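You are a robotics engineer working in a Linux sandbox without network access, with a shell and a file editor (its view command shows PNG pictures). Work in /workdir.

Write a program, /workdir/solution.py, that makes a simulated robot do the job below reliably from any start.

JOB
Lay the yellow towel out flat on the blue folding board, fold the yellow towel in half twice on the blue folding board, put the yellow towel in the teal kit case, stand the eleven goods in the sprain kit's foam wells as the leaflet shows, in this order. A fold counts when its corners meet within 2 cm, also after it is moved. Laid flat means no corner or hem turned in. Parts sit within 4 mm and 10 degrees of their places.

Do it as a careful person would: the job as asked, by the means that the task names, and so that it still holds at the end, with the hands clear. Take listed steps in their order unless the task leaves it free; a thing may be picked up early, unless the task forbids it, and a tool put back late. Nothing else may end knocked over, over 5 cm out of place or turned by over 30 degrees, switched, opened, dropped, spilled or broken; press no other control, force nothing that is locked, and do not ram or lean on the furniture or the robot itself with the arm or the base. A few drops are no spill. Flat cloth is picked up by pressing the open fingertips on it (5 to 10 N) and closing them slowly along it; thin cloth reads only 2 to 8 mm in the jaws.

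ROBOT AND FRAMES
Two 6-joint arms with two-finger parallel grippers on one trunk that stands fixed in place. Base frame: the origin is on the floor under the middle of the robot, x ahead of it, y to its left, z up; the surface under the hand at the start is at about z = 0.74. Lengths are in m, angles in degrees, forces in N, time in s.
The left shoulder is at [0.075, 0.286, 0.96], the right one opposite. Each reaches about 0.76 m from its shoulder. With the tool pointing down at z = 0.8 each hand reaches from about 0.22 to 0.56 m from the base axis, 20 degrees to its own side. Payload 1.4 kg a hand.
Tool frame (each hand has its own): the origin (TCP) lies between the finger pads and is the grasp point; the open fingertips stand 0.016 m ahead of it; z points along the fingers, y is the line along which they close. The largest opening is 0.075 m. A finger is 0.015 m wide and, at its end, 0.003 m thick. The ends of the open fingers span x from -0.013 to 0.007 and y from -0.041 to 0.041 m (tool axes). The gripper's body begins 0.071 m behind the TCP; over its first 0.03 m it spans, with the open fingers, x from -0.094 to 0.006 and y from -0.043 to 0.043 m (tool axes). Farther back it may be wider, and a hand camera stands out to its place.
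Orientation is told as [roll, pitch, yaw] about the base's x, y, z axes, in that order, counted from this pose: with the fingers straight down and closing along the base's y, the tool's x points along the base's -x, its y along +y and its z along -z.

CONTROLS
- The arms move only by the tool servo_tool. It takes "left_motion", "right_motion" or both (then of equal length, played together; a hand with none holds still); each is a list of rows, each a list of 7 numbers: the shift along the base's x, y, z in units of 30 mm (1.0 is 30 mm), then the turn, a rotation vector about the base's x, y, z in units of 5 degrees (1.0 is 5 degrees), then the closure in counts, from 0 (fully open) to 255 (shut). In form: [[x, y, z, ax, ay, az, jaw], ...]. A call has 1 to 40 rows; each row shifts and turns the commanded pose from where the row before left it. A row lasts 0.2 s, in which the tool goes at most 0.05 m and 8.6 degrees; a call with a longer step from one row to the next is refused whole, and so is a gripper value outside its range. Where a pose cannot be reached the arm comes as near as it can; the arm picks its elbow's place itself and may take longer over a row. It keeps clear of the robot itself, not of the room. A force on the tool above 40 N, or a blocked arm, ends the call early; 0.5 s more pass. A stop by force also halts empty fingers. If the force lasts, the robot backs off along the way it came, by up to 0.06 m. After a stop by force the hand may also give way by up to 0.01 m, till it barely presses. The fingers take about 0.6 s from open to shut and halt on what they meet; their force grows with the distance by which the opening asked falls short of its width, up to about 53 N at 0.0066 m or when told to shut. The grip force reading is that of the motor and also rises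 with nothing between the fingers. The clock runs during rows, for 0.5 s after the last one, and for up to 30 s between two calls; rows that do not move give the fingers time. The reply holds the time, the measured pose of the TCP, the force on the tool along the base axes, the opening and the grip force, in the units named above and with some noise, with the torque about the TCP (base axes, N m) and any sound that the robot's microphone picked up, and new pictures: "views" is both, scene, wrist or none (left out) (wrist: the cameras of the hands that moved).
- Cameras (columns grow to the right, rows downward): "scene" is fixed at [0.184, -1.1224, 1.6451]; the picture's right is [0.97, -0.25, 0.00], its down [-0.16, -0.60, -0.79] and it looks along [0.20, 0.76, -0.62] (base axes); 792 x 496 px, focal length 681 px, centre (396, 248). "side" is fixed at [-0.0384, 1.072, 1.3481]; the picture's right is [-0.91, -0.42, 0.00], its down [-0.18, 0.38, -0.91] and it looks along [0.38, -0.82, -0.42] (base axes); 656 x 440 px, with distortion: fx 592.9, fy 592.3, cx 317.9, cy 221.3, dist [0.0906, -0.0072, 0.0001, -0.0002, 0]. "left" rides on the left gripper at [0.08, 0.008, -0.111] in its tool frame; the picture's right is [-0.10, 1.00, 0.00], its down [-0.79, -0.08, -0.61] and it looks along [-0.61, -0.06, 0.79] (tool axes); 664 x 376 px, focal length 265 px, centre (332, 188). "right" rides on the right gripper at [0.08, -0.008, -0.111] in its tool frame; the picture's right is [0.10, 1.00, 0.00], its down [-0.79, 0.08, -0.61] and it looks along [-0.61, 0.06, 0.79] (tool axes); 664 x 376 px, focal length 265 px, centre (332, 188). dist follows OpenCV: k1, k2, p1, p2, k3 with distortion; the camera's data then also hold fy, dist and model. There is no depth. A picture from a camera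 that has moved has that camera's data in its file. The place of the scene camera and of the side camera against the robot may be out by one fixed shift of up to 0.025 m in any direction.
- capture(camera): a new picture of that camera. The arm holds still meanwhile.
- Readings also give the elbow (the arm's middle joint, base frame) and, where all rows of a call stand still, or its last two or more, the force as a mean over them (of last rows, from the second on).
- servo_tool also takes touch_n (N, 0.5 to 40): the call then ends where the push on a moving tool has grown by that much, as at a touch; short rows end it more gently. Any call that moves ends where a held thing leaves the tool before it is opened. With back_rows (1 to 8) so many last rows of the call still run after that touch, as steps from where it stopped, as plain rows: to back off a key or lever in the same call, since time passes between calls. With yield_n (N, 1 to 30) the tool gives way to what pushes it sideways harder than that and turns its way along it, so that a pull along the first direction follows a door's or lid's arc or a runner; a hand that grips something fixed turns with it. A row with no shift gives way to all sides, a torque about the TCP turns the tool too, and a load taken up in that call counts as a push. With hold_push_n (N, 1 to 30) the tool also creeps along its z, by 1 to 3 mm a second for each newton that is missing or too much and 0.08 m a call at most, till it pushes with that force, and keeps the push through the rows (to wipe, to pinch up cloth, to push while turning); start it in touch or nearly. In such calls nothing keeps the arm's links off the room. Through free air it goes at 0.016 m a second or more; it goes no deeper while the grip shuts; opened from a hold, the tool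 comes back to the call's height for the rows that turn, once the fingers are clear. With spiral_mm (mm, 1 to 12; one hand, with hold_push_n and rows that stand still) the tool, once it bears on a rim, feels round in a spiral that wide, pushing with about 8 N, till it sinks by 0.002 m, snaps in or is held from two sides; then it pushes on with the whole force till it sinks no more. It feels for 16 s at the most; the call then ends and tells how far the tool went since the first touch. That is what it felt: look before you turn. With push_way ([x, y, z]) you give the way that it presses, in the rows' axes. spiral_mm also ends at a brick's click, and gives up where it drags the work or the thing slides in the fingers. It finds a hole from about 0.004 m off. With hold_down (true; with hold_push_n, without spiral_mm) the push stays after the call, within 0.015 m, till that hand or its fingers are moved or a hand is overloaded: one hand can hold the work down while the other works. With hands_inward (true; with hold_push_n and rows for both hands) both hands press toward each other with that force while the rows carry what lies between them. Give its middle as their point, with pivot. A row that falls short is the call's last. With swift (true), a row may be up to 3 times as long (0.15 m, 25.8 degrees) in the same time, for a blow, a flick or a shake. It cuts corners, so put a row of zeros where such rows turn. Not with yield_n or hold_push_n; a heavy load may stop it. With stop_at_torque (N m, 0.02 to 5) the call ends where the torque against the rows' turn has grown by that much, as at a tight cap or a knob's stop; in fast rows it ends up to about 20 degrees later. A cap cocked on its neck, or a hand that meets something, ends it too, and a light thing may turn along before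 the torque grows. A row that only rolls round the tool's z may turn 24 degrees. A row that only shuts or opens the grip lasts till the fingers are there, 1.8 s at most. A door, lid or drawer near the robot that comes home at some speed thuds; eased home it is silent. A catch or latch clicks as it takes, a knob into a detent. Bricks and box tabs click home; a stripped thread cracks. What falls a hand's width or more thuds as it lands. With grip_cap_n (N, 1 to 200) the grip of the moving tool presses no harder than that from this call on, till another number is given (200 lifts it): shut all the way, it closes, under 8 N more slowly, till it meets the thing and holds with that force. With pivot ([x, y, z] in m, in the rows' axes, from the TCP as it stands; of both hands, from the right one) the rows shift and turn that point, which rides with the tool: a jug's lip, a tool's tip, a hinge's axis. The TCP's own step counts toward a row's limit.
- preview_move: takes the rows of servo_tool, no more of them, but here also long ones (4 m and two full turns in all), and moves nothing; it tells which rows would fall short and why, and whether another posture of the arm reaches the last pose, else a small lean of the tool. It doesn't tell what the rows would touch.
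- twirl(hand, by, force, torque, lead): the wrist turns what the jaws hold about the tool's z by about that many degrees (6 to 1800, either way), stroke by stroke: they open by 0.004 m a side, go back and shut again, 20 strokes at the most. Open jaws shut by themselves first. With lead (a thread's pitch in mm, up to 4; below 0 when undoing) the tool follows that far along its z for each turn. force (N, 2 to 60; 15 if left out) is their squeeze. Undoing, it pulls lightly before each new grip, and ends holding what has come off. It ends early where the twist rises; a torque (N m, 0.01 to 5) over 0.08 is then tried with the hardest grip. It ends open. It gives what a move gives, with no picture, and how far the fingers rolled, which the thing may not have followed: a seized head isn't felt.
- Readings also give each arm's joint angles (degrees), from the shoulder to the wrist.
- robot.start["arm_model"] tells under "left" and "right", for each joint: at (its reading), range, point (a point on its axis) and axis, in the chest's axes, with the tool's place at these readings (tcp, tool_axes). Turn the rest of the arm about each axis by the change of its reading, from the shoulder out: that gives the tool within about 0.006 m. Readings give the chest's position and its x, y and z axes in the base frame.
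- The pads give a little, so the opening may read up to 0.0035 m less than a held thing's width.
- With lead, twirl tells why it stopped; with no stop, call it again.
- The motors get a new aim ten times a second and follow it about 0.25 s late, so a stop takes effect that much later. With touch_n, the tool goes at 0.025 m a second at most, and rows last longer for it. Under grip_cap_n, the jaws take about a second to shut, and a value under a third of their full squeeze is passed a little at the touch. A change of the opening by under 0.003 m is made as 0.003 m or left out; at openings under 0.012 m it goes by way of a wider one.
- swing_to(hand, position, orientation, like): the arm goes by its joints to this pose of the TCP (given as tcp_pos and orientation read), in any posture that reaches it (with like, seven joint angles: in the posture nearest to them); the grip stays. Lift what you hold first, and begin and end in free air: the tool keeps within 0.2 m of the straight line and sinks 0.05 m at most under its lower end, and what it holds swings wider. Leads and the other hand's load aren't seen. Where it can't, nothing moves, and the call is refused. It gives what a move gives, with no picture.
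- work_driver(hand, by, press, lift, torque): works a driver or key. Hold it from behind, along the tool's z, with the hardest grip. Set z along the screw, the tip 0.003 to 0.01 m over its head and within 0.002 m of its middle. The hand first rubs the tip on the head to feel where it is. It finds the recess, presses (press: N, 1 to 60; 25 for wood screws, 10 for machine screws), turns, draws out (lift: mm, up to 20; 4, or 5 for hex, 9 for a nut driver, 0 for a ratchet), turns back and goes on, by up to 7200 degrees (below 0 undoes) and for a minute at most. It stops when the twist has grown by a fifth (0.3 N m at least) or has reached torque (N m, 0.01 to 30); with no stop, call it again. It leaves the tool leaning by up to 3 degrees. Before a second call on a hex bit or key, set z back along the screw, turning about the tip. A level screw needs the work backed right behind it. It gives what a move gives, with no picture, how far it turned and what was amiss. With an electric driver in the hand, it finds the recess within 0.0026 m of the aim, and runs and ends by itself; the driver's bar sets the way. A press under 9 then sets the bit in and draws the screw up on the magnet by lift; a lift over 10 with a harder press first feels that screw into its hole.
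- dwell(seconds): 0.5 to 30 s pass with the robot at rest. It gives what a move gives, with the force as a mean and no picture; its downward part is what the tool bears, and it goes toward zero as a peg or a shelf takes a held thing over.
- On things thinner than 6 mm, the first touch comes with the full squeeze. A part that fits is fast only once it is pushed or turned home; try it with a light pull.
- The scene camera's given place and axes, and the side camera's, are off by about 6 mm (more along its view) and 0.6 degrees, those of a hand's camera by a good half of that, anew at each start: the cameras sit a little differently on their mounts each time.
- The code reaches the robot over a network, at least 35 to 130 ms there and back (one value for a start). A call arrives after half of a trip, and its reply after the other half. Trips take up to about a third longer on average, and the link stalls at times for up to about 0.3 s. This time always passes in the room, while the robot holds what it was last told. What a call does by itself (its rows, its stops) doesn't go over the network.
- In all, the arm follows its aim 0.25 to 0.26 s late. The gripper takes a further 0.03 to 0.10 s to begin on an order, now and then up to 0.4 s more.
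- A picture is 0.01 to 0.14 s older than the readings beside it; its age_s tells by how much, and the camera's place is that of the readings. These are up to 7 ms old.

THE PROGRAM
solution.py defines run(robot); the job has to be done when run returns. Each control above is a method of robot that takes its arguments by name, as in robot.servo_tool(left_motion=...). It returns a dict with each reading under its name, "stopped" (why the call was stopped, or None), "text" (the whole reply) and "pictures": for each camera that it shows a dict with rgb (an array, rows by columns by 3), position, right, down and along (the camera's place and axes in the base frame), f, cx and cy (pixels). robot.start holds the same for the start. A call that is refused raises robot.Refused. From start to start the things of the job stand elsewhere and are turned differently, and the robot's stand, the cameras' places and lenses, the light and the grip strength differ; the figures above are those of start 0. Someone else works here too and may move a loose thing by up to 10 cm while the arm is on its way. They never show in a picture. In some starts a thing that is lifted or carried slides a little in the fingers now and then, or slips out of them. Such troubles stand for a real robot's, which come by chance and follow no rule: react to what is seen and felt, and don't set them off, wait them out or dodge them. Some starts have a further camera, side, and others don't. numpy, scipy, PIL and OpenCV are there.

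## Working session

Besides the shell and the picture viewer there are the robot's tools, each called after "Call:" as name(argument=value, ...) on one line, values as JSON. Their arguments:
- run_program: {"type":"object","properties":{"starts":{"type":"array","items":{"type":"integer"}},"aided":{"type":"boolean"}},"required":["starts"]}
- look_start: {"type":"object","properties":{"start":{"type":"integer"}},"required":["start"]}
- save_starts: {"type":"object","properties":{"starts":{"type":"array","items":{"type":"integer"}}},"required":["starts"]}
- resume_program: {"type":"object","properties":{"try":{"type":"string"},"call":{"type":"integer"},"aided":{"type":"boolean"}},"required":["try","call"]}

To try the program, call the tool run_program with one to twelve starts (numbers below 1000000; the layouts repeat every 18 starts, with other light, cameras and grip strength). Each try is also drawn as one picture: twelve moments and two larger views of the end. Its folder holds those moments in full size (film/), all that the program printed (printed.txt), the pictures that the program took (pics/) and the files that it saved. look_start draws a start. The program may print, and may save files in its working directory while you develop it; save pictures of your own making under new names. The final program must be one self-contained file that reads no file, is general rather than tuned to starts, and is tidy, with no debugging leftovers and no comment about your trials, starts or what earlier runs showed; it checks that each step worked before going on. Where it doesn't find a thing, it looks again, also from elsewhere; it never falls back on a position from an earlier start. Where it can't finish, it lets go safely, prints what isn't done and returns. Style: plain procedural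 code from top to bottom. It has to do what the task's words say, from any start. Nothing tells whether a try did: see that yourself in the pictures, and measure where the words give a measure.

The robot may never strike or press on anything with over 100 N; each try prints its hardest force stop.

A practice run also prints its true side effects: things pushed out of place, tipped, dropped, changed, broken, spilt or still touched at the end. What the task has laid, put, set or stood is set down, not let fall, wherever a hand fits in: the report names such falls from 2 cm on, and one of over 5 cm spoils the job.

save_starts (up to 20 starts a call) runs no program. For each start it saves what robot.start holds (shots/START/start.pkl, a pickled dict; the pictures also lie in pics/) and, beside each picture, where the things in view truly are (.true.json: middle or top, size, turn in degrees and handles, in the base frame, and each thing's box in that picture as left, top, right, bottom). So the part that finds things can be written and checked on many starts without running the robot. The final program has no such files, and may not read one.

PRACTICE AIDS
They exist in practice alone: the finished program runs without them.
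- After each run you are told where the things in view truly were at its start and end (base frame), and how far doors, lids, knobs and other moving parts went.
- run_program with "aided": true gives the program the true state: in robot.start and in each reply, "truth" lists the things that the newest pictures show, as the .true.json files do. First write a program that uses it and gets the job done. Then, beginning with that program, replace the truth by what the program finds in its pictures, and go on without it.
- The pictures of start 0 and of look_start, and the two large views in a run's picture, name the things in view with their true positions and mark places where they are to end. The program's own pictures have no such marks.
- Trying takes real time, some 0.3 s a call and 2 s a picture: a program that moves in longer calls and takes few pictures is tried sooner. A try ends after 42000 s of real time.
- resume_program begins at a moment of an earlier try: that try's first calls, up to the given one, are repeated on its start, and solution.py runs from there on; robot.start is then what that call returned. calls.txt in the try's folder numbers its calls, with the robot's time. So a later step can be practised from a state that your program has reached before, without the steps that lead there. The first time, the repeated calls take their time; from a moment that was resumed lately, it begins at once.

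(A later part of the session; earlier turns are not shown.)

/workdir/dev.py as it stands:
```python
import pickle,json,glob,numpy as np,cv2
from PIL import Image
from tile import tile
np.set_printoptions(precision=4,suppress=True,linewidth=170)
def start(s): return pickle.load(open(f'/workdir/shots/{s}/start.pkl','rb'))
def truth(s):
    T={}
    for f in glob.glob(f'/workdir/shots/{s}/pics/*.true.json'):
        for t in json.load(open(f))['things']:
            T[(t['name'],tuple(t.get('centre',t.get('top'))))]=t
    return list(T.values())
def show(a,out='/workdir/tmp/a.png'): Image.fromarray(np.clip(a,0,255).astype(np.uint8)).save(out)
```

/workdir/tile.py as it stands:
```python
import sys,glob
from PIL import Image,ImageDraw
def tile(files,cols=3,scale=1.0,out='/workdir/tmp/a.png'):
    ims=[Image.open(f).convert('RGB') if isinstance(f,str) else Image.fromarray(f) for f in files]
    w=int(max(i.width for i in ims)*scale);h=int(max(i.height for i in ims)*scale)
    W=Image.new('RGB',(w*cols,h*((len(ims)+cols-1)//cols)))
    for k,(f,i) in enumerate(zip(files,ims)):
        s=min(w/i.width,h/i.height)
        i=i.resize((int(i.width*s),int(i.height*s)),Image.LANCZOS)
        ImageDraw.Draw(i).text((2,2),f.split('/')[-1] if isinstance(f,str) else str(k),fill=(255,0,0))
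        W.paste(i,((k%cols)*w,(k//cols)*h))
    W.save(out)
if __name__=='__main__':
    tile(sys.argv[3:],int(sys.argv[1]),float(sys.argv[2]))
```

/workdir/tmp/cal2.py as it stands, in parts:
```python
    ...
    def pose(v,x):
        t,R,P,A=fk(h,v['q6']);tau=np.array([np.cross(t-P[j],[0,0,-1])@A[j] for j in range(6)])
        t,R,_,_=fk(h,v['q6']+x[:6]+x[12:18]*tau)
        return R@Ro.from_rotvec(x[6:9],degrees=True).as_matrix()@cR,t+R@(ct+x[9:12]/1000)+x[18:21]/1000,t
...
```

View /workdir/tmp/a.png

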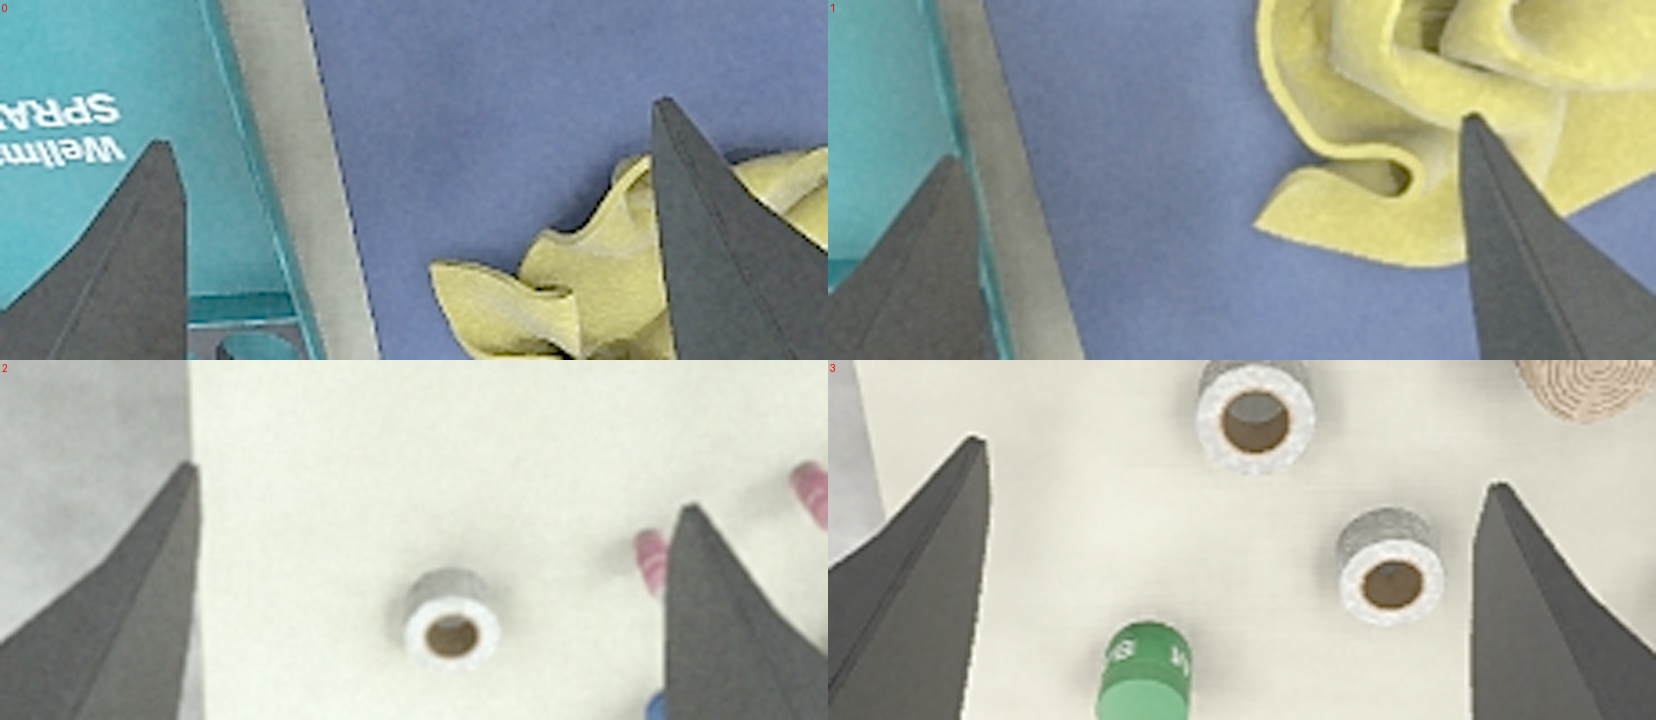

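View /workdir/tmp/b.png

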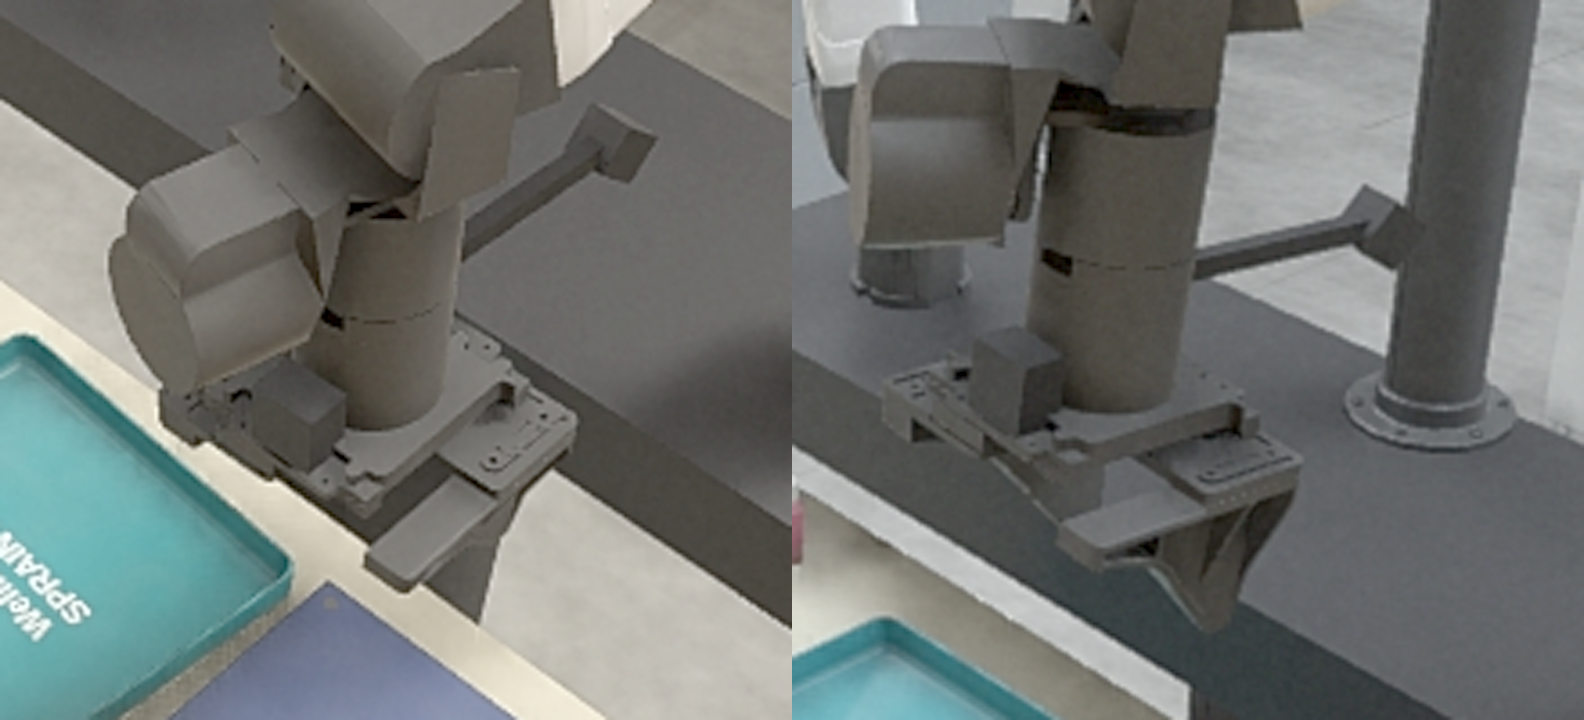

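```bash
cd /workdir; cat > tmp/tips.py <<'E'
import sys;sys.path.insert(0,'/workdir')
from dev import *
from scipy.spatial.transform import Rotation as Ro
R0=np.diag([-1.,1,-1])
for h in('left','right'):
  ims=[];T=[]
  for s in range(18):
    st=start(s);c=st['pictures'][h];im=c['rgb'].astype(np.float32)
    Rt=Ro.from_euler('xyz',st[h+'_orientation'],degrees=True).as_matrix()@R0
    ct=Rt.T@(c['position']-st[h+'_tcp_pos']);cR=Rt.T@np.array([c['right'],c['down'],c['along']]).T
    T.append(np.r_[ct,cR.ravel()])
    big=cv2.resize(im,None,fx=4,fy=4,interpolation=cv2.INTER_CUBIC)
    dark=(big.max(2)<np.percentile(im[200:330,200:460].max(2),40)*1.0+32)
    dark=cv2.morphologyEx(dark.astype(np.uint8),cv2.MORPH_OPEN,np.ones((7,7)))
    n,lab=cv2.connectedComponents(dark);m=lab==lab[360*4,332*4]
    o=[]
    for x0 in(245,385):
        w=m[130*4:200*4,x0*4:(x0+40)*4];y=np.nonzero(w.any(1))[0][0];x=np.nonzero(w[y+6])[0].mean()
        o+=[x0+x/4,130+y/4]
    print(h,s,np.round(o,1),c['f'],round(np.hypot(o[2]-o[0],o[3]-o[1]),1));ims.append(o)
  T=np.mean(T,0);print(T);o=np.median(ims,0);print(o,np.std(ims,0))
  for uv in o.reshape(2,2):
    d=T[3:].reshape(3,3)@np.r_[(uv-[332,188])/265.3,1]
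    print([ (T[:3]+d*(z-T[2])/d[2]).round(4) for z in(.012,.016)])
E
python3 tmp/tips.py
```

```text
left 0 [259.1 159.  399.6 147. ] 265.3 141.0
left 1 [254.2 130.  409.2 152.5] 265.3 156.6
left 2 [249.2 130.  394.1 151.8] 265.3 146.5
left 3 [264.9 130.  394.4 148. ] 265.3 130.7
left 4 [281.4 149.2 407.4 143.5] 265.3 126.1
left 5 [278.1 130.  402.2 155.8] 265.3 126.8
left 6 [250.1 130.  409.6 149.2] 265.3 160.7
left 7 [257.6 130.  401.8 157.5] 265.3 146.7
left 8 [251.2 130.  405.4 154. ] 265.3 156.0
left 9 [263.1 157.2 422.2 138.8] 265.3 160.2
left 10 [255.4 155.8 403.  143.2] 265.3 148.2
left 11 [281.5 130.  399.2 148.2] 265.3 119.2
left 12 [260.  130.  406.6 149.5] 265.3 147.9
left 13 [251.6 130.  404.6 153.5] 265.3 154.8
left 14 [253.6 163.8 403.  151. ] 265.3 149.9
left 15 [277.2 157.5 407.1 147. ] 265.3 130.3
left 16 [275.  135.2 403.4 148.5] 265.3 129.1
left 17 [248.2 130.  401.5 147.5] 265.3 154.2
[ 0.0804  0.0079 -0.1103 -0.0975 -0.7868 -0.6094  0.9953 -0.077  -0.0598  0.0001 -0.6123  0.7906]
[258.375  130.     403.1875 148.875 ] [11.4188 12.8598  6.105   4.5123]
[array([ 0.0261, -0.0344,  0.012 ]), array([ 0.0243, -0.0357,  0.016 ])]
[array([0.0083, 0.0382, 0.012 ]), array([0.0059, 0.0392, 0.016 ])]
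right 0 [260.8 156.5 406.8 167.5] 265.3 146.4
right 1 [257.2 153.5 420.1 157.8] 265.3 162.9
right 2 [266.8 148.5 407.1 160.5] 265.3 140.9
right 3 [264.6 150.  408.4 162. ] 265.3 144.2
right 4 [259.6 148.5 405.2 161.2] 265.3 146.2
right 5 [263.2 149.  402.1 160.5] 265.3 139.4
right 6 [265.6 151.  400.2 163.2] 265.3 135.2
right 7 [264.1 155.2 403.1 167. ] 265.3 139.5
right 8 [255.4 141.5 401.8 154.2] 265.3 146.9
right 9 [256.2 149.  402.5 161.8] 265.3 146.8
right 10 [252.2 155.  393.  166.8] 265.3 141.2
right 11 [261.6 150.2 398.4 150.8] 265.3 136.8
right 12 [255.8 145.5 409.1 142.8] 265.3 153.4
right 13 [262.2 148.8 404.6 161. ] 265.3 142.9
right 14 [258.2 144.2 406.  157. ] 265.3 148.3
right 15 [263.  148.8 405.6 160. ] 265.3 143.1
right 16 [255.  155.  399.1 166.5] 265.3 144.6
right 17 [263.5 151.5 402.  164. ] 265.3 139.1
[ 0.0807 -0.0078 -0.1107  0.0977 -0.7869 -0.6093  0.9952  0.0771  0.06   -0.0002 -0.6122  0.7907]
[261.1875 149.5    403.875  161.125 ] [4.1062 3.8758 5.4612 6.0501]
[array([ 0.008, -0.038,  0.012]), array([ 0.0056, -0.039 ,  0.016 ])]
[array([0.0083, 0.0385, 0.012 ]), array([0.0059, 0.04  , 0.016 ])]
```

```bash
cd /workdir; mkdir -p src; cat > src/a_core.py <<'E'
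"""Flatten and fold the towel, put it in the sprain kit's case, and stand the goods in their wells.

Lengths are in metres and angles in radians. A pose is a pair (position, rotation matrix) in the base frame.
"""
from types import SimpleNamespace

import cv2
import numpy as np
from scipy import ndimage
from scipy.optimize import least_squares
from scipy.spatial.transform import Rotation

DEG = np.pi / 180
UP = np.array([0.0, 0.0, 1.0])
HANDS = ("left", "right")
SIDE = {"left": 1, "right": -1}

# The arms and their hands.
SHOULDER_OUT, SHOULDER_UP = 0.02, 0.0409
UPPER_ARM = np.array([0.0, 0.0, 0.264])
FOREARM = np.array([0.245, 0.0, 0.06])
WRIST = np.array([0.074, 0.0, 0.0])
HAND = np.array([0.1663, 0.0, -0.044])
TOOL_AXES = np.array([[0.0, 0.0, 1.0], [0.0, 1.0, 0.0], [-1.0, 0.0, 0.0]])
POINTING_DOWN = np.diag([-1.0, 1.0, -1.0])
OPEN = 0.075
JOINT_FRICTION = np.array([0.0, 0.0, 0.0, 0.0, 0.0, 0.0]) * DEG

# The table, the board and the case. The case's x runs from the towel's bay to the foam.
TABLE_Z = 0.74
BOARD_HALF, BOARD_Z = np.array([0.188, 0.208]), 0.746
CASE_HALF, RIM_Z, FOAM_Z, FLOOR_Z = np.array([0.169, 0.111]), 0.763, 0.757, 0.744
BAY_MIDDLE, BAY_HALF = np.array([-0.0625, 0.0]), np.array([0.102, 0.106])
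WELL_PLAY = 0.001

# Half the width (and half the depth, for the box) and the height of each kind of goods.
GOODS = {
    "bandage": (0.021, 0.050),
    "jar": (0.0195, 0.041),
    "can": (0.0175, 0.090),
    "roll": (0.021, 0.025),
    "box": (0.011, 0.055),
    "vial": (0.008, 0.052),
}
BOX_HALF = np.array([0.020, 0.011])

# The leaflet's plan, in its order: which kind goes where in the case.
WELLS = [
    ("bandage", (0.1355, 0.0795)), ("bandage", (0.1355, 0.0265)),
    ("jar", (0.1355, -0.0790)), ("can", (0.1355, -0.0265)),
    ("roll", (0.0765, 0.0795)), ("roll", (0.0765, 0.0265)),
    ("box", (0.0765, -0.0177)),
    ("vial", (0.0915, -0.0570)), ("vial", (0.0915, -0.0880)),
    ("vial", (0.0615, -0.0570)), ("vial", (0.0615, -0.0880)),
]

S = SimpleNamespace()


class Stuck(Exception):
    """A step cannot be finished."""


# ---------------------------------------------------------------------------------------------- geometry

def rot_x(a):
    c, s = np.cos(a), np.sin(a)
    return np.array([[1, 0, 0], [0, c, -s], [0, s, c]])


def rot_y(a):
    c, s = np.cos(a), np.sin(a)
    return np.array([[c, 0, s], [0, 1, 0], [-s, 0, c]])


def rot_z(a):
    c, s = np.cos(a), np.sin(a)
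    return np.array([[c, -s, 0], [s, c, 0], [0, 0, 1]])


def turn_of(vector):
    return cv2.Rodrigues(np.asarray(vector, float))[0]


def vector_of(turn):
    return Rotation.from_matrix(turn).as_rotvec()


def wrap(a, period=2 * np.pi):
    return (a + period / 2) % period - period / 2


def norm(v):
    return np.linalg.norm(v, axis=-1)


def unit(v):
    return v / (norm(v)[..., None] + 1e-12)


def heading_of(v):
    return np.arctan2(v[..., 1], v[..., 0])


def direction(a):
    return np.stack([np.cos(a), np.sin(a)], -1)


def at_height(xy, z):
    xy = np.asarray(xy, float)[..., :2]
    return np.concatenate([xy, np.broadcast_to(z, xy.shape[:-1])[..., None]], -1)


def from_frame(frame, xy):
    """Points given in a level frame (x, y, yaw), in the base frame."""
    return np.asarray(xy)[..., :2] @ rot_z(frame[2])[:2, :2].T + frame[:2]


def to_frame(frame, xy):
    return (np.asarray(xy)[..., :2] - frame[:2]) @ rot_z(frame[2])[:2, :2]


def outside_box(xy, half):
    """Signed distance from a centred rectangle or box."""
    d = np.abs(xy) - half
    return norm(np.maximum(d, 0)) + np.minimum(d.max(-1), 0)


def attitude(heading, tilt):
    """Tool axes that close on a level line across `heading`, the fingers leaning that way by `tilt`."""
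    return rot_z(heading) @ rot_y(-tilt) @ POINTING_DOWN


def blend(a, b, share):
    return a[0] + (b[0] - a[0]) * share, turn_of(vector_of(b[1] @ a[1].T) * share) @ a[1]


# -------------------------------------------------------------------------------------------- kinematics

def forward(hand, q):
    swing = rot_z(q[0])
    upper, fore, wrist = rot_y(q[1]), rot_y(q[1] + q[2]), rot_y(q[1] + q[2] + q[3])
    tool = wrist @ rot_z(q[4]) @ rot_x(q[5])
    tcp = [SHOULDER_OUT, 0, 0] + upper @ UPPER_ARM + fore @ FOREARM + wrist @ WRIST + tool @ HAND
    return S.base[hand] + swing @ tcp, swing @ tool @ TOOL_AXES


def inverse(hand, pose):
    """The joint angles for a pose, and how far they stay from their ends (below zero if out of reach)."""
    tool = pose[1] @ TOOL_AXES.T
    centre = pose[0] - S.base[hand] - tool @ HAND
    swing = np.arctan2(centre[1], centre[0])
    m = rot_z(-swing) @ tool
    pitch, yaw = np.arctan2(-m[2, 0], m[0, 0]), np.arcsin(np.clip(m[1, 0], -1, 1))
    roll = np.arctan2(-m[1, 2], m[1, 1])
    out = np.hypot(centre[0], centre[1]) - SHOULDER_OUT - WRIST[0] * np.cos(pitch)
    up = centre[2] + WRIST[0] * np.sin(pitch)
    a, b, span = UPPER_ARM[2], np.hypot(FOREARM[0], FOREARM[2]), np.hypot(out, up)
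    cosine = (span ** 2 - a ** 2 - b ** 2) / (2 * a * b)
    bend = np.arccos(np.clip(cosine, -1, 1))
    shoulder = np.arctan2(out, up) - np.arctan2(b * np.sin(bend), a + b * np.cos(bend))
    elbow = bend - np.arctan2(FOREARM[0], FOREARM[2])
    q = np.array([swing, shoulder, elbow, pitch - shoulder - elbow, yaw, roll])
    low, high = S.limits[hand]
    return q, min((q - low).min(), (high - q).min(), bend - 12 * DEG, 5 * (1 - cosine))


def joints_for(hand, pose):
    """The motor angles that put the real tool at a pose, and their room to spare."""
    q, room = inverse(hand, pose)
    q = q - joint_errors(hand, q)
    low, high = S.limits[hand]
    stretch = q[2] + np.arctan2(FOREARM[0], FOREARM[2]) - 12 * DEG
    return q, min((q - low).min(), (high - q).min(), stretch, room + 8 * DEG)


def tool_pose(hand):
    return forward(hand, S.q[hand] + joint_errors(hand, S.q[hand]))


def bearing(hand, xy):
    return heading_of(np.asarray(xy)[:2] - S.base[hand][:2])


def opening(hand):
    return S.reply[hand + "_gripper_width"]


def take_readings(reply):
    S.reply = reply
    for hand in HANDS:
        axes = Rotation.from_euler("xyz", reply[hand + "_orientation"], degrees=True).as_matrix() @ POINTING_DOWN
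        S.read[hand] = np.array(reply[hand + "_tcp_pos"]), axes
        S.q[hand] = inverse(hand, S.read[hand])[0]


def set_up(robot):
    S.__dict__.clear()
    S.robot, S.base, S.limits, S.read, S.q, S.play, S.jaw = robot, {}, {}, {}, {}, {}, {}
    for hand in HANDS:
        model = robot.start["arm_model"][hand]
        S.base[hand] = np.round(robot.start["chest position"], 3) + model["point"][0] + SHOULDER_UP * UP
        ends = (np.delete(model["range"], 2, 0).T - [0, 0, 90, 0, 90, 0]) * DEG
        S.limits[hand] = np.sort(ends * [-SIDE[hand], 1, 1, 1, SIDE[hand], -SIDE[hand]], 0)
        S.play[hand], S.jaw[hand] = np.zeros(6), OPEN
    take_readings(robot.start)
E
cat > src/b_sight.py <<'E'


# ---------------------------------------------------------------------------------------------- pictures

def sample(image, uv):
    """Bilinear values of an image at pixel positions."""
    flat = (uv.reshape(-1, 2) - 0.5).clip(-9, 9999).astype(np.float32)
    count = len(flat)
    grid = np.resize(flat, (count // 512 + 1, 512, 2)) if count else np.zeros((1, 1, 2), np.float32)
    values = cv2.remap(image.astype(np.float32, copy=False), grid, None, cv2.INTER_LINEAR,
                       borderMode=cv2.BORDER_REPLICATE)
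    return values.reshape(-1, *image.shape[2:])[:count].reshape(uv.shape[:-1] + image.shape[2:])


def project(view, points):
    local = (points - view.pose[0]) @ view.pose[1]
    return view.centre + view.f * local[..., :2] / np.maximum(local[..., 2:], 1e-3)


def rays(view, uv):
    return at_height((uv - view.centre) / view.f, 1.0) @ view.pose[1].T


def on_level(view, uv, z):
    """Where the rays through these pixels meet a height."""
    ray = rays(view, uv)
    return view.pose[0] + ray * ((z - view.pose[0][2]) / np.minimum(ray[..., 2], -1e-3))[..., None]


def in_sight(view, uv):
    """Which pixel positions lie in the picture and are not hidden by the camera's own hand."""
    inside = (uv > 1).all(-1) & (uv < 2 * view.centre - 1).all(-1)
    return inside & (sample(view.hidden, uv) == 0)


def pixels_of(mask):
    return np.argwhere(mask)[:, ::-1] + 0.5


def grow(mask, pixels):
    disc = cv2.getStructuringElement(cv2.MORPH_ELLIPSE, (2 * abs(pixels) + 1,) * 2)
    return (cv2.dilate if pixels > 0 else cv2.erode)(mask.astype(np.uint8), disc) > 0


def table_colour(view):
    """The colour of the bare table top in a picture."""
    uv = np.mgrid[2:2 * view.centre[0]:4, 2:2 * view.centre[1]:4].reshape(2, -1).T
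    xy = on_level(view, uv, TABLE_Z)[:, :2]
    rgb = sample(view.rgb, uv[outside_box(xy - [0.5, 0], [0.3, 0.6]) < 0]) + 2
    rgb = rgb[(np.abs(np.log(rgb / rgb[:, 1:2]) - [0, 0, -0.1]) < [0.16, 1, 0.2]).all(1)]
    if len(rgb) < 50:
        return None
    return np.median(rgb[rgb[:, 1] >= np.percentile(rgb[:, 1], 75)], 0)


def hand_outline(hand):
    """The part of a wrist picture that the hand can hide at its present opening."""
    camera = SimpleNamespace(pose=camera_mount(hand, S.x), f=S.lens[hand][0], centre=S.lens[hand][1])
    mask = np.zeros((2 * camera.centre[::-1]).astype(int), np.uint8)
    parts = [(FINGER + [0, opening(hand) / 2, 0]) * [1, side, 1] for side in (1, -1)] + [PALM]
    for part in parts:
        for piece in (part[:8], part[4:]):
            cv2.fillConvexPoly(mask, cv2.convexHull(project(camera, piece).astype(np.int32)), 1)
    return grow(mask, 7).astype(np.float32)


def make_view(camera, picture):
    """A picture with its camera's pose and its colours taken against the table's."""
    view = SimpleNamespace(camera=camera, f=picture["f"], centre=np.array([picture["cx"], picture["cy"]]))
    view.rgb = picture["rgb"].astype(np.float32)
    if camera in HANDS:
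        view.q, view.play = S.q[camera].copy(), S.play[camera].copy()
        view.hidden = hand_outline(camera)
    else:
        view.hidden = np.zeros(view.rgb.shape[:2], np.float32)
    view.slack = np.zeros(SLACK.size)
    view.pose = camera_pose(view, S.x, view.slack)
    table = table_colour(view)
    if camera not in S.white:
        S.white[camera] = table if table is not None else np.array([190.0, 190.0, 170.0])
    white = S.white[camera]
    exposure = np.clip(table[1] / white[1], 0.7, 1.4) if table is not None else 1.0
    view.shade = (cv2.GaussianBlur(view.rgb, (0, 0), 0.7) + 2) / (white * exposure).astype(np.float32)
    red, green, blue = np.moveaxis(view.shade, 2, 0)
    view.warm, view.cool, view.light = np.log(red / green), np.log(blue / green), green
    warm, cool = view.warm, view.cool
    view.blue = (cool > 0.27) & (warm > -0.33) & (warm < 0) & (green > 0.15) & (green < 0.7)
    view.teal = (warm < -0.3) & (cool > 0.04) & (cool < 0.3) & (green > 0.2)
    view.yellow = (cool < -0.25) & (warm > -0.06) & (warm < 0.2) & (green > 0.1)
    view.pale = (np.abs(warm) < 0.12) & (np.abs(cool) < 0.16) & (green > 0.55)
    return view


def level_grid(middle, half, step):
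    """Points of a level grid; rows run along x and columns along y."""
    x, y = (np.arange(-h, h + step / 2, step) for h in np.broadcast_to(half, 2))
    return np.stack(np.meshgrid(x, y, indexing="ij"), -1) + np.asarray(middle)[:2]


# ------------------------------------------------------------------------------------------- calibration
# One Kalman filter holds the places of the board and the case, each arm's joint errors and camera mount,
# and the scene camera's error. Every picture of the board's or the case's edges refines it.

BOARD, CASE = slice(0, 3), slice(3, 6)
PART = {"left": slice(6, 24), "right": slice(24, 42), "scene": slice(42, 48)}
ARM_MEAN = np.r_[np.array([0, -2, 3, -4, 0, 0]) * DEG, np.zeros(12)]
ARM_SPREAD = np.r_[np.array([1.5, 2, 2.5, 3, 2, 4, 0.4, 0.4, 0.4]) * DEG, [0.004] * 3, [0.3 * DEG] * 6]
SCENE_SPREAD = np.r_[[0.7 * DEG] * 3, [0.016] * 3]
SLACK = np.r_[[0.25 * DEG] * 6, [0.001] * 3]
FINGERTIP = np.array([0.006, 0.0018, 0.016])
FINGER = np.array([[0.007, 0, 0.016], [0.007, 0.003, 0.016], [-0.013, 0, 0.016], [-0.013, 0.003, 0.016],
                   [0.007, 0, -0.03], [0.003, 0.016, -0.03], [-0.05, 0, -0.03], [-0.05, 0.006, -0.03],
                   [0.006, 0, -0.071], [0.006, 0.036, -0.071], [-0.07, 0, -0.071], [-0.07, 0.036, -0.071]])
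PALM = np.array([[x, y, z] for z in (-0.071, -0.085, -0.1) for x in (0.006, -0.094) for y in (-0.045, 0.045)])


def joint_errors(hand, q):
    return S.x[PART[hand]][:6] + S.x[PART[hand]][12:18] * S.play[hand] + S.slack[hand]


def camera_mount(hand, x):
    part = x[PART[hand]]
    return S.mount[hand][0] + part[9:12], turn_of(part[6:9]) @ S.mount[hand][1]


def camera_pose(view, x, slack):
    part = x[PART[view.camera]]
    if view.camera not in HANDS:
        place, axes = S.mount[view.camera]
        return place + part[3:], turn_of(part[:3]) @ axes
    tcp, axes = forward(view.camera, view.q + part[:6] + part[12:18] * view.play + slack[:6])
    place, turn = camera_mount(view.camera, x)
    return tcp + axes @ place + slack[6:], axes @ turn


def rectangle_edges(middle, half, count, extent):
    """Points and outward normals along a rectangle's sides."""
    along = np.linspace(-extent, extent, count)[:, None]
    normals = np.array([[1, 0], [-1, 0], [0, 1], [0, -1]])
    points = [middle + (normal + along * normal[::-1]) * half for normal in normals]
    return np.vstack(points), np.repeat(normals, count, 0)


def well_edges(kind, middle):
    if kind == "box":
        return rectangle_edges(middle, BOX_HALF + WELL_PLAY, 5, 0.7)
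    count = 14 if kind == "vial" else 24
    normals = direction(np.arange(count) * 2 * np.pi / count)
    return middle + normals * (GOODS[kind][0] + WELL_PLAY), normals


def picture_normals(view, points, normals):
    """Pixel positions of points on level edges, and the edges' outward normals in the picture."""
    uv = project(view, points)
    along = unit(project(view, points + 0.001 * np.cross(UP, normals)) - uv)
    across = np.stack([along[:, 1], -along[:, 0]], 1)
    return uv, across * np.sign(((project(view, points + 0.001 * normals) - uv) * across).sum(1))[:, None]


def edge_facing(view, points, normals):
    """Above zero where a level edge's normal points away from the camera."""
    sight = points - view.pose[0]
    return (sight[:, :2] * normals[:, :2]).sum(1) / np.abs(sight[:, 2])


def find_rise(profiles, steps):
    """Place and size of the steepest rise in each profile."""
    slope = profiles[:, 2:] - profiles[:, :-2]
    best, rows = slope[:, 1:-1].argmax(1) + 1, np.arange(len(slope))
    before, peak, after = slope[rows, best - 1], slope[rows, best], slope[rows, best + 1]
    shift = np.clip((before - after) / (2 * (before - 2 * peak + after) - 1e-9), -1, 1)
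    return steps[best + 1] + shift * (steps[1] - steps[0]), peak


def outline_matches(view, frame, x, reach):
    """Pixels where the board's or the case's colour meets the table, each with the nearest model point."""
    half, top, colour = (BOARD_HALF, BOARD_Z, view.blue) if frame is BOARD else (CASE_HALF, RIM_Z, view.teal)
    border = grow(grow(colour, -1) if frame is BOARD else colour, 3) & ~view.pale & grow(view.pale, 1)
    uv = pixels_of(border & grow(grow(view.pale, -2), 3) & (view.hidden == 0))
    local = to_frame(x[frame], on_level(view, uv, top))
    keep = np.flatnonzero(np.abs(outside_box(local, half)) < reach)
    keep = keep[::len(keep) // 120 + 1]
    uv, local = uv[keep], local[keep]
    side = np.eye(2)[(np.abs(local) - half).argmax(1)]
    normals = side * np.sign(local)
    local = local * (1 - side) + normals * half
    normals = at_height(normals, 0.0) @ rot_z(x[frame][2]).T
    points = at_height(from_frame(x[frame], local), top)
    points[edge_facing(view, points, normals) < 0, 2] = TABLE_Z + 0.001
    return at_height(local, points[:, 2]), uv, picture_normals(view, points, normals)[1], len(uv)


def edge_matches(view, frame, x, reach):
    """The sharp edges near the board's outline, or near the case's rim and its empty wells."""
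    if frame is BOARD:
        local, normals = rectangle_edges(0, BOARD_HALF, 30, 0.96)
        heights = np.full(len(local), BOARD_Z)
    else:
        parts = [rectangle_edges(0, CASE_HALF, 16, 0.85)]
        parts += [well_edges(*WELLS[i]) for i in range(len(WELLS)) if i not in S.filled]
        local, normals = (np.vstack(p) for p in zip(*parts))
        heights = np.where(np.arange(len(local)) < 64, RIM_Z, FOAM_Z)
    normals = at_height(normals, 0.0) @ rot_z(x[frame][2]).T
    points = at_height(from_frame(x[frame], local), heights)
    facing, well = edge_facing(view, points, normals), heights == FOAM_Z
    usable = np.where(well, (facing < 0) | (facing > 0.25), facing > 0.05) | (frame is BOARD)
    points[(facing < 0) & (frame is BOARD), 2] = TABLE_Z
    uv, across = picture_normals(view, points, normals)
    steps = np.arange(-reach - 1.5, reach + 1.6, 0.5)
    lines = uv[:, None] + steps[:, None] * across[:, None]
    usable &= in_sight(view, lines).all(1) & ~behind_goods(view, points)
    shades = sample(view.shade, lines)
    usable &= (sample(view.yellow, lines).max(1) == 0) & (~well | (shades[..., 0].max(1) < 0.6))
    usable &= well | (sample(view.pale, lines[:, -1]) > 0.5)
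    profiles = np.where(well[:, None], shades[..., 1] * np.sign(facing)[:, None], shades[..., 0])
    offset, size = find_rise(profiles, steps)
    good = usable & (size > np.where(well, 0.015, 0.05)) & (np.abs(offset) < reach)
    return at_height(local, points[:, 2])[good], (uv + across * offset[:, None])[good], across[good], usable.sum()


def behind_goods(view, points):
    """Which points the goods that already stand in the case may hide."""
    hidden = np.zeros(len(points), bool)
    for i in S.filled:
        kind, middle = WELLS[i]
        radius = norm(BOX_HALF) if kind == "box" else GOODS[kind][0]
        for z in np.linspace(FOAM_Z, FLOOR_Z + GOODS[kind][1], 6):
            crossing = points + (view.pose[0] - points) * ((z - points[:, 2:]) / (view.pose[0][2] - points[:, 2:]))
            hidden |= norm(to_frame(S.x[CASE], crossing) - middle) < radius + 0.004
    return hidden


def edge_rows(view, frame, x, matches):
    """Pixel misfits of matched edge points, with their slopes by the thing's place and the camera's motion."""
    local, uv, across, _ = matches
    points = at_height(from_frame(x[frame], local), local[:, 2])
    seen = project(view, points)
    depth = (points - view.pose[0]) @ view.pose[1][:, 2]
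    slope = np.c_[across * view.f, -(across * (seen - view.centre)).sum(1)] @ view.pose[1].T / depth[:, None]
    by_place = np.c_[slope[:, :2], np.cross(points - at_height(x[frame], 0.0), slope)[:, 2]]
    by_camera = -np.c_[np.cross(points - view.pose[0], slope), slope]
    return ((seen - uv) * across).sum(1), by_place, by_camera


def camera_slopes(view, z):
    """How the camera turns and shifts with each entry of the state and the slack."""
    size = len(S.x)
    slopes = np.zeros((6, len(z)))
    for i in [*range(size)[PART[view.camera]], *range(size, len(z))]:
        nudged = z + 1e-5 * (np.arange(len(z)) == i)
        place, axes = camera_pose(view, nudged[:size], nudged[size:])
        turn = axes @ view.pose[1].T
        slopes[:, i] = np.r_[turn[2, 1], turn[0, 2], turn[1, 0], place - view.pose[0]] / 1e-5
    return slopes


def fit_view(view, stages, case_spread):
    """Fit the state to a picture; gives the new state, its information and the share of edges that agree."""
    size = len(S.x)
    spread = S.cov.copy()
    spread[CASE, CASE] += np.diag(np.square([case_spread, case_spread, 5 * case_spread]))
    prior = np.diag(np.r_[np.zeros(size), SLACK ** -2.0])
    prior[:size, :size] = np.linalg.inv(spread)
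    start = np.r_[S.x, np.zeros(SLACK.size)]
    z = start.copy()
    view.pose = camera_pose(view, z[:size], z[size:])
    for match, reach, noise in stages:
        matches = [(frame, match(view, frame, z, reach)) for frame in (BOARD, CASE)]
        slopes = camera_slopes(view, z)
        for _ in range(3):
            information, pull, agree = prior.copy(), prior @ (start - z), []
            for frame, found in matches:
                misfit, by_place, by_camera = edge_rows(view, frame, z, found)
                rows = by_camera @ slopes
                rows[:, frame] = by_place
                weight = 1 / (1 + (misfit / noise) ** 2) / (2.5 * noise) ** 2
                information += rows.T * weight @ rows
                pull -= rows.T @ (weight * misfit)
                agree.append(((np.abs(misfit) < 0.8).sum(), found[3]))
            z = z + np.linalg.solve(information, pull)
            view.pose = camera_pose(view, z[:size], z[size:])
    return z, information, np.array(agree)


FINE_FIT = [(edge_matches, 5, 2), (edge_matches, 3, 1), (edge_matches, 2.5, 0.5), (edge_matches, 2, 0.4)]
NEAR_FIT = [(outline_matches, 0.03, 6), (outline_matches, 0.015, 2)] + FINE_FIT
WIDE_FIT = [(outline_matches, 0.09, 25), (outline_matches, 0.06, 12), (outline_matches, 0.04, 6)] + NEAR_FIT


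def locate(view):
    """Refine the view's pose and the calibration by the edges in it; tells whether they agreed."""
    size = len(S.x)
    view.located = False
    tries = [(FINE_FIT, 0.0002), (NEAR_FIT, 0.002), (WIDE_FIT, 0.03)]
    for stages, case_spread in tries[0 if view.camera in S.known else 2:]:
        z, information, agree = fit_view(view, stages, case_spread)
        view.agree = agree
        if agree[:, 0].sum() >= 25 and (agree[:, 0] >= 0.65 * agree[:, 1] - 8).all():
            S.x, S.cov = z[:size], np.linalg.inv(information)[:size, :size]
            view.slack, view.located = z[size:], True
            S.known.add(view.camera)
            break
    view.pose = camera_pose(view, S.x, view.slack)
    return view.located


def rough_place(views, half, top, colour, yaws):
    """Slide the outline of the board or the case over the colours seen on the table."""
    step = 0.01
    grid = level_grid((0.5, 0), (0.6, 0.9), step)
    own, bare = np.zeros((2,) + grid.shape[:2], np.float32)
    for view in views:
        uv = project(view, at_height(grid, top))
        own += sample(getattr(view, colour), uv) * in_sight(view, uv)
        bare += sample(view.pale, uv) * in_sight(view, uv)
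    best = (-np.inf,)
    for yaw in yaws:
        local = to_frame(np.array([0, 0, yaw]), level_grid((0, 0), 0.32, step))
        distance = outside_box(local, half)
        inside, around = distance < 0, (distance >= 0) & (distance < 0.04)
        foam = inside & (local[..., 0] > BAY_MIDDLE[0] + BAY_HALF[0]) & (colour == "teal")
        score = cv2.filter2D(own, -1, (inside - 0.7 * foam - around).astype(np.float32))
        score += cv2.filter2D(bare, -1, (0.3 * around - inside).astype(np.float32))
        cell = np.unravel_index(score.argmax(), score.shape)
        best = max(best, (score[cell], *grid[cell], yaw))
    if best[0] < 100:
        raise Stuck("the board or the case is not to be seen")
    return np.array(best[1:])


def begin_calibration(pictures):
    S.mount, S.lens, S.white, S.known, S.filled = {}, {}, {}, set(), set()
    S.slack = {hand: np.zeros(6) for hand in HANDS}
    for camera in PART:
        picture = pictures[camera]
        axes = Rotation.from_matrix(np.c_[picture["right"], picture["down"], picture["along"]]).as_matrix()
        tcp, tool = S.read.get(camera, (np.zeros(3), np.eye(3)))
        S.mount[camera] = tool.T @ (picture["position"] - tcp), tool.T @ axes
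        S.lens[camera] = picture["f"], np.array([picture["cx"], picture["cy"]])
    S.x = np.r_[np.zeros(6), ARM_MEAN, ARM_MEAN, np.zeros(6)]
    S.cov = np.diag(np.r_[[0.05, 0.05, 0.15] * 2, ARM_SPREAD, ARM_SPREAD, SCENE_SPREAD] ** 2)
    views = [make_view(camera, pictures[camera]) for camera in ("scene", "left", "right")]
    S.x[BOARD] = rough_place(views, BOARD_HALF, BOARD_Z, "blue", np.arange(-40, 41, 5) * DEG)
    S.x[CASE] = rough_place(views, CASE_HALF, FOAM_Z, "teal", np.arange(-180, 180, 5) * DEG)
    for view in views:
        locate(view)
    return views
E
cat > lib.py <<'E'
import glob
SRC=''.join(open(f).read() for f in sorted(glob.glob('/workdir/src/[a-y]_*.py')))
open('/workdir/tmp/all.py','w').write(SRC)
exec(compile(SRC,'/workdir/tmp/all.py','exec'))
E
cat > tmp/t1.py <<'E'
import sys;sys.path.insert(0,'/workdir')
from dev import *
from lib import *
import time
for s in range(18):
    st=start(s);T=truth(s);set_up(SimpleNamespace(start=st));t0=time.time()
    vs=begin_calibration(st['pictures'])
    b=[t for t in T if 'board' in t['name']][0];k=[t for t in T if 'case' in t['name'] and 'centre' in t][0]
    print(s,[(int(v.located),v.agree.ravel().tolist()) for v in vs],((S.x[BOARD]-[*b['top'][:2],0])*[1000,1000,57]).round(),((S.x[CASE]-[*k['centre'][:2],(k['yaw']+90)*DEG])*[1000,1000,57]).round(),(S.x[6:12]/DEG).round(),(S.x[24:30]/DEG).round(),round(time.time()-t0,1))
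    if s==0:
        out=[]
        for v in vs[1:]:
            im=v.rgb.copy();im[v.hidden>0]+=[60,0,0];out.append(im.clip(0,255).astype(np.uint8))
        tile(out,2)
E
python3 tmp/t1.py
```

```text
0 [(0, [59, 81, 35, 219]), (1, [95, 95, 48, 62]), (0, [12, 12, 99, 174])] [ 9.  2. -0.] [ 8.  3. -0.] [-0. -3.  2. -4.  1.  0.] [ 0. -2.  3. -4.  0.  0.] 0.5
1 [(1, [107, 108, 136, 221]), (1, [61, 61, 115, 162]), (0, [18, 18, 36, 189])] [-5. -3.  0.] [-3. -2. -0.] [-0. -2.  3. -3. -1. -2.] [ 0. -2.  3. -4.  0.  0.] 0.6
2 [(0, [61, 62, 32, 226]), (0, [45, 54, 26, 163]), (0, [11, 11, 4, 51])] [ 15. -30.   0.] [-39.  11.  95.] [ 0. -2.  3. -4.  0.  0.] [ 0. -2.  3. -4.  0.  0.] 0.5
3 [(1, [72, 72, 147, 211]), (1, [42, 42, 130, 193]), (0, [22, 22, 131, 220])] [-6. -0. -0.] [-7. -4.  0.] [ 0. -2.  1.  1. -0.  1.] [ 0. -2.  3. -4.  0.  0.] 0.5
4 [(0, [94, 94, 118, 215]), (1, [45, 45, 101, 147]), (0, [14, 14, 125, 220])] [-24.   9.   3.] [-5.  8.  3.] [-0. -2.  3. -0.  2.  2.] [ 0. -2.  3. -4.  0.  0.] 0.5
5 [(0, [35, 71, 21, 210]), (1, [58, 58, 67, 107]), (0, [8, 9, 25, 219])] [-4.  0. -0.] [-3. -0. -0.] [-0. -2.  4. -3.  1. -0.] [ 0. -2.  3. -4.  0.  0.] 0.6
6 [(0, [63, 63, 25, 186]), (1, [46, 46, 88, 136]), (0, [18, 18, 63, 115])] [ 0. -6. -3.] [-17.  -7.  -3.] [ 0. -2.  3. -3.  0. -1.] [ 0. -2.  3. -4.  0.  0.] 0.6
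7 [(0, [34, 34, 23, 197]), (0, [43, 43, 23, 165]), (0, [6, 6, 8, 43])] [ -5. -10.  -5.] [-7. 22. 85.] [ 0. -2.  3. -4.  0.  0.] [ 0. -2.  3. -4.  0.  0.] 0.6
8 [(0, [55, 58, 41, 195]), (1, [51, 51, 116, 173]), (0, [11, 11, 37, 225])] [-25.   9.   3.] [-9. 10.  3.] [-0. -2.  4.  2.  3.  1.] [ 0. -2.  3. -4.  0.  0.] 0.6
9 [(0, [120, 120, 137, 233]), (1, [88, 88, 66, 105]), (1, [43, 43, 62, 102])] [ 2. -5. -2.] [-11.  -5.  -2.] [ 0. -2.  3. -2. -0. -1.] [-0. -1.  4.  0.  0. -1.] 0.6
10 [(0, [97, 97, 19, 207]), (0, [42, 43, 20, 195]), (0, [13, 13, 0, 65])] [15.  0.  0.] [-33.  43.  82.] [ 0. -2.  3. -4.  0.  0.] [ 0. -2.  3. -4.  0.  0.] 0.6
11 [(0, [54, 55, 115, 213]), (0, [40, 45, 50, 169]), (0, [11, 11, 43, 210])] [  5. -40.   0.] [ 16. -28.  -3.] [ 0. -2.  3. -4.  0.  0.] [ 0. -2.  3. -4.  0.  0.] 0.5
12 [(1, [85, 103, 127, 179]), (1, [49, 49, 94, 145]), (0, [14, 14, 42, 190])] [-7.  7.  1.] [-1.  8.  0.] [ 0. -2.  3. -1.  3. -1.] [ 0. -2.  3. -4.  0.  0.] 0.6
13 [(1, [89, 90, 157, 210]), (1, [70, 70, 44, 74]), (0, [16, 16, 76, 133])] [-10.   2.   1.] [-4.  3.  1.] [-0. -1.  3. -2.  2. -0.] [ 0. -2.  3. -4.  0.  0.] 0.6
14 [(1, [104, 104, 142, 218]), (1, [78, 78, 28, 46]), (0, [24, 24, 95, 172])] [-16.   3.   0.] [-12.   5.   0.] [-0. -1.  3. -0.  2. -0.] [ 0. -2.  3. -4.  0.  0.] 0.6
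15 [(0, [35, 36, 33, 210]), (0, [33, 33, 17, 146]), (0, [2, 11, 7, 15])] [ 5. 20.  0.] [-59.  77.  89.] [ 0. -2.  3. -4.  0.  0.] [ 0. -2.  3. -4.  0.  0.] 0.6
16 [(0, [91, 91, 39, 217]), (1, [54, 54, 145, 213]), (0, [10, 11, 36, 218])] [-15.  -8.  -1.] [-23.  -7.  -1.] [-0. -2.  4. -1. -2. -1.] [ 0. -2.  3. -4.  0.  0.] 0.6
17 [(1, [76, 77, 151, 209]), (1, [51, 51, 81, 131]), (0, [6, 6, 44, 225])] [-6. -0.  0.] [-6. -0. -1.] [-0. -2.  3. -2.  0.  2.] [ 0. -2.  3. -4.  0.  0.] 0.6
```

View /workdir/tmp/a.png

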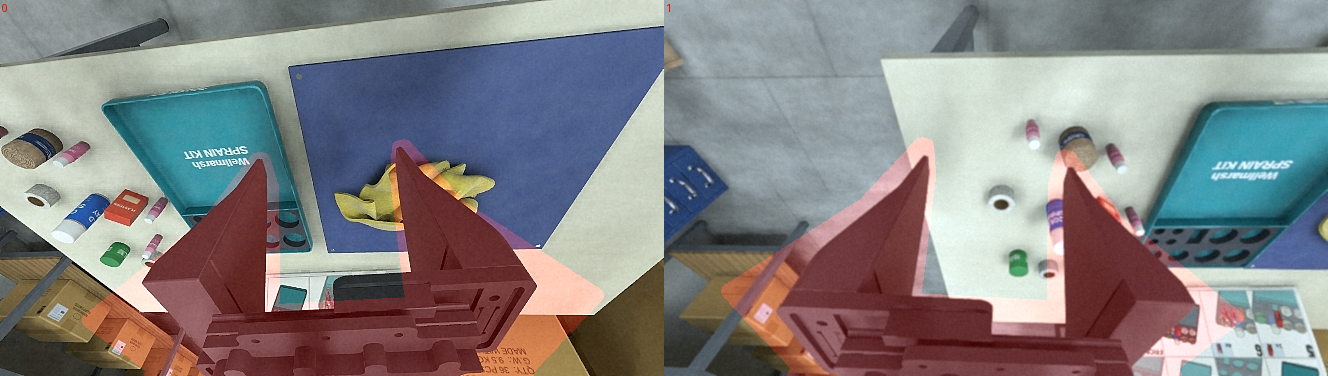

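```bash
cd /workdir; cat > viz.py <<'E'
from dev import *
def overlay(L,v,x=None,scale=3,crop=None):
    x=L.S.x if x is None else x
    im=cv2.resize(v.rgb,None,fx=scale,fy=scale,interpolation=cv2.INTER_CUBIC).clip(0,255).astype(np.uint8)
    P=[L.at_height(L.from_frame(x[L.BOARD],L.rectangle_edges(0,L.BOARD_HALF,30,1)[0]),L.BOARD_Z),L.at_height(L.from_frame(x[L.CASE],L.rectangle_edges(0,L.CASE_HALF,30,1)[0]),L.RIM_Z)]
    P+=[L.at_height(L.from_frame(x[L.CASE],L.well_edges(*w)[0]),L.FOAM_Z) for w in L.WELLS]
    for u in L.project(v,np.vstack(P)): cv2.circle(im,tuple(np.clip(u*scale,-99,9000).astype(int)),1,(255,0,0),-1)
    if crop is not None:
        c=L.project(v,L.at_height(L.from_frame(x[L.CASE],np.array([.04,0])),.75))*scale
        im=cv2.getRectSubPix(im,crop,tuple(map(float,c)))
    return im
E
cat > tmp/t2.py <<'E'
import sys;sys.path.insert(0,'/workdir')
from viz import *
import lib as L
out=[]
for s,cam in((1,'scene'),(4,'scene'),(8,'scene'),(16,'scene'),(3,'right'),(17,'right')):
    st=start(s);T=truth(s);L.set_up(L.SimpleNamespace(start=st));loc=L.locate;L.locate=lambda v:0
    vs=L.begin_calibration(st['pictures']);L.locate=loc
    v=[v for v in vs if v.camera==cam][0]
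    z,_,ag=L.fit_view(v,L.WIDE_FIT[:5],.03)
    im=overlay(L,v,z,2.5)
    for f in(L.BOARD,L.CASE):
        for u in L.outline_matches(v,f,z,.03)[1]: cv2.circle(im,tuple((u*2.5).astype(int)),2,(0,255,0),-1)
    c=L.project(v,L.at_height(z[L.CASE],.75))*2.5
    out.append(cv2.getRectSubPix(im,(600,480),tuple(map(float,c))))
tile(out,3)
E
python3 tmp/t2.py
```

```text
(no output)
```

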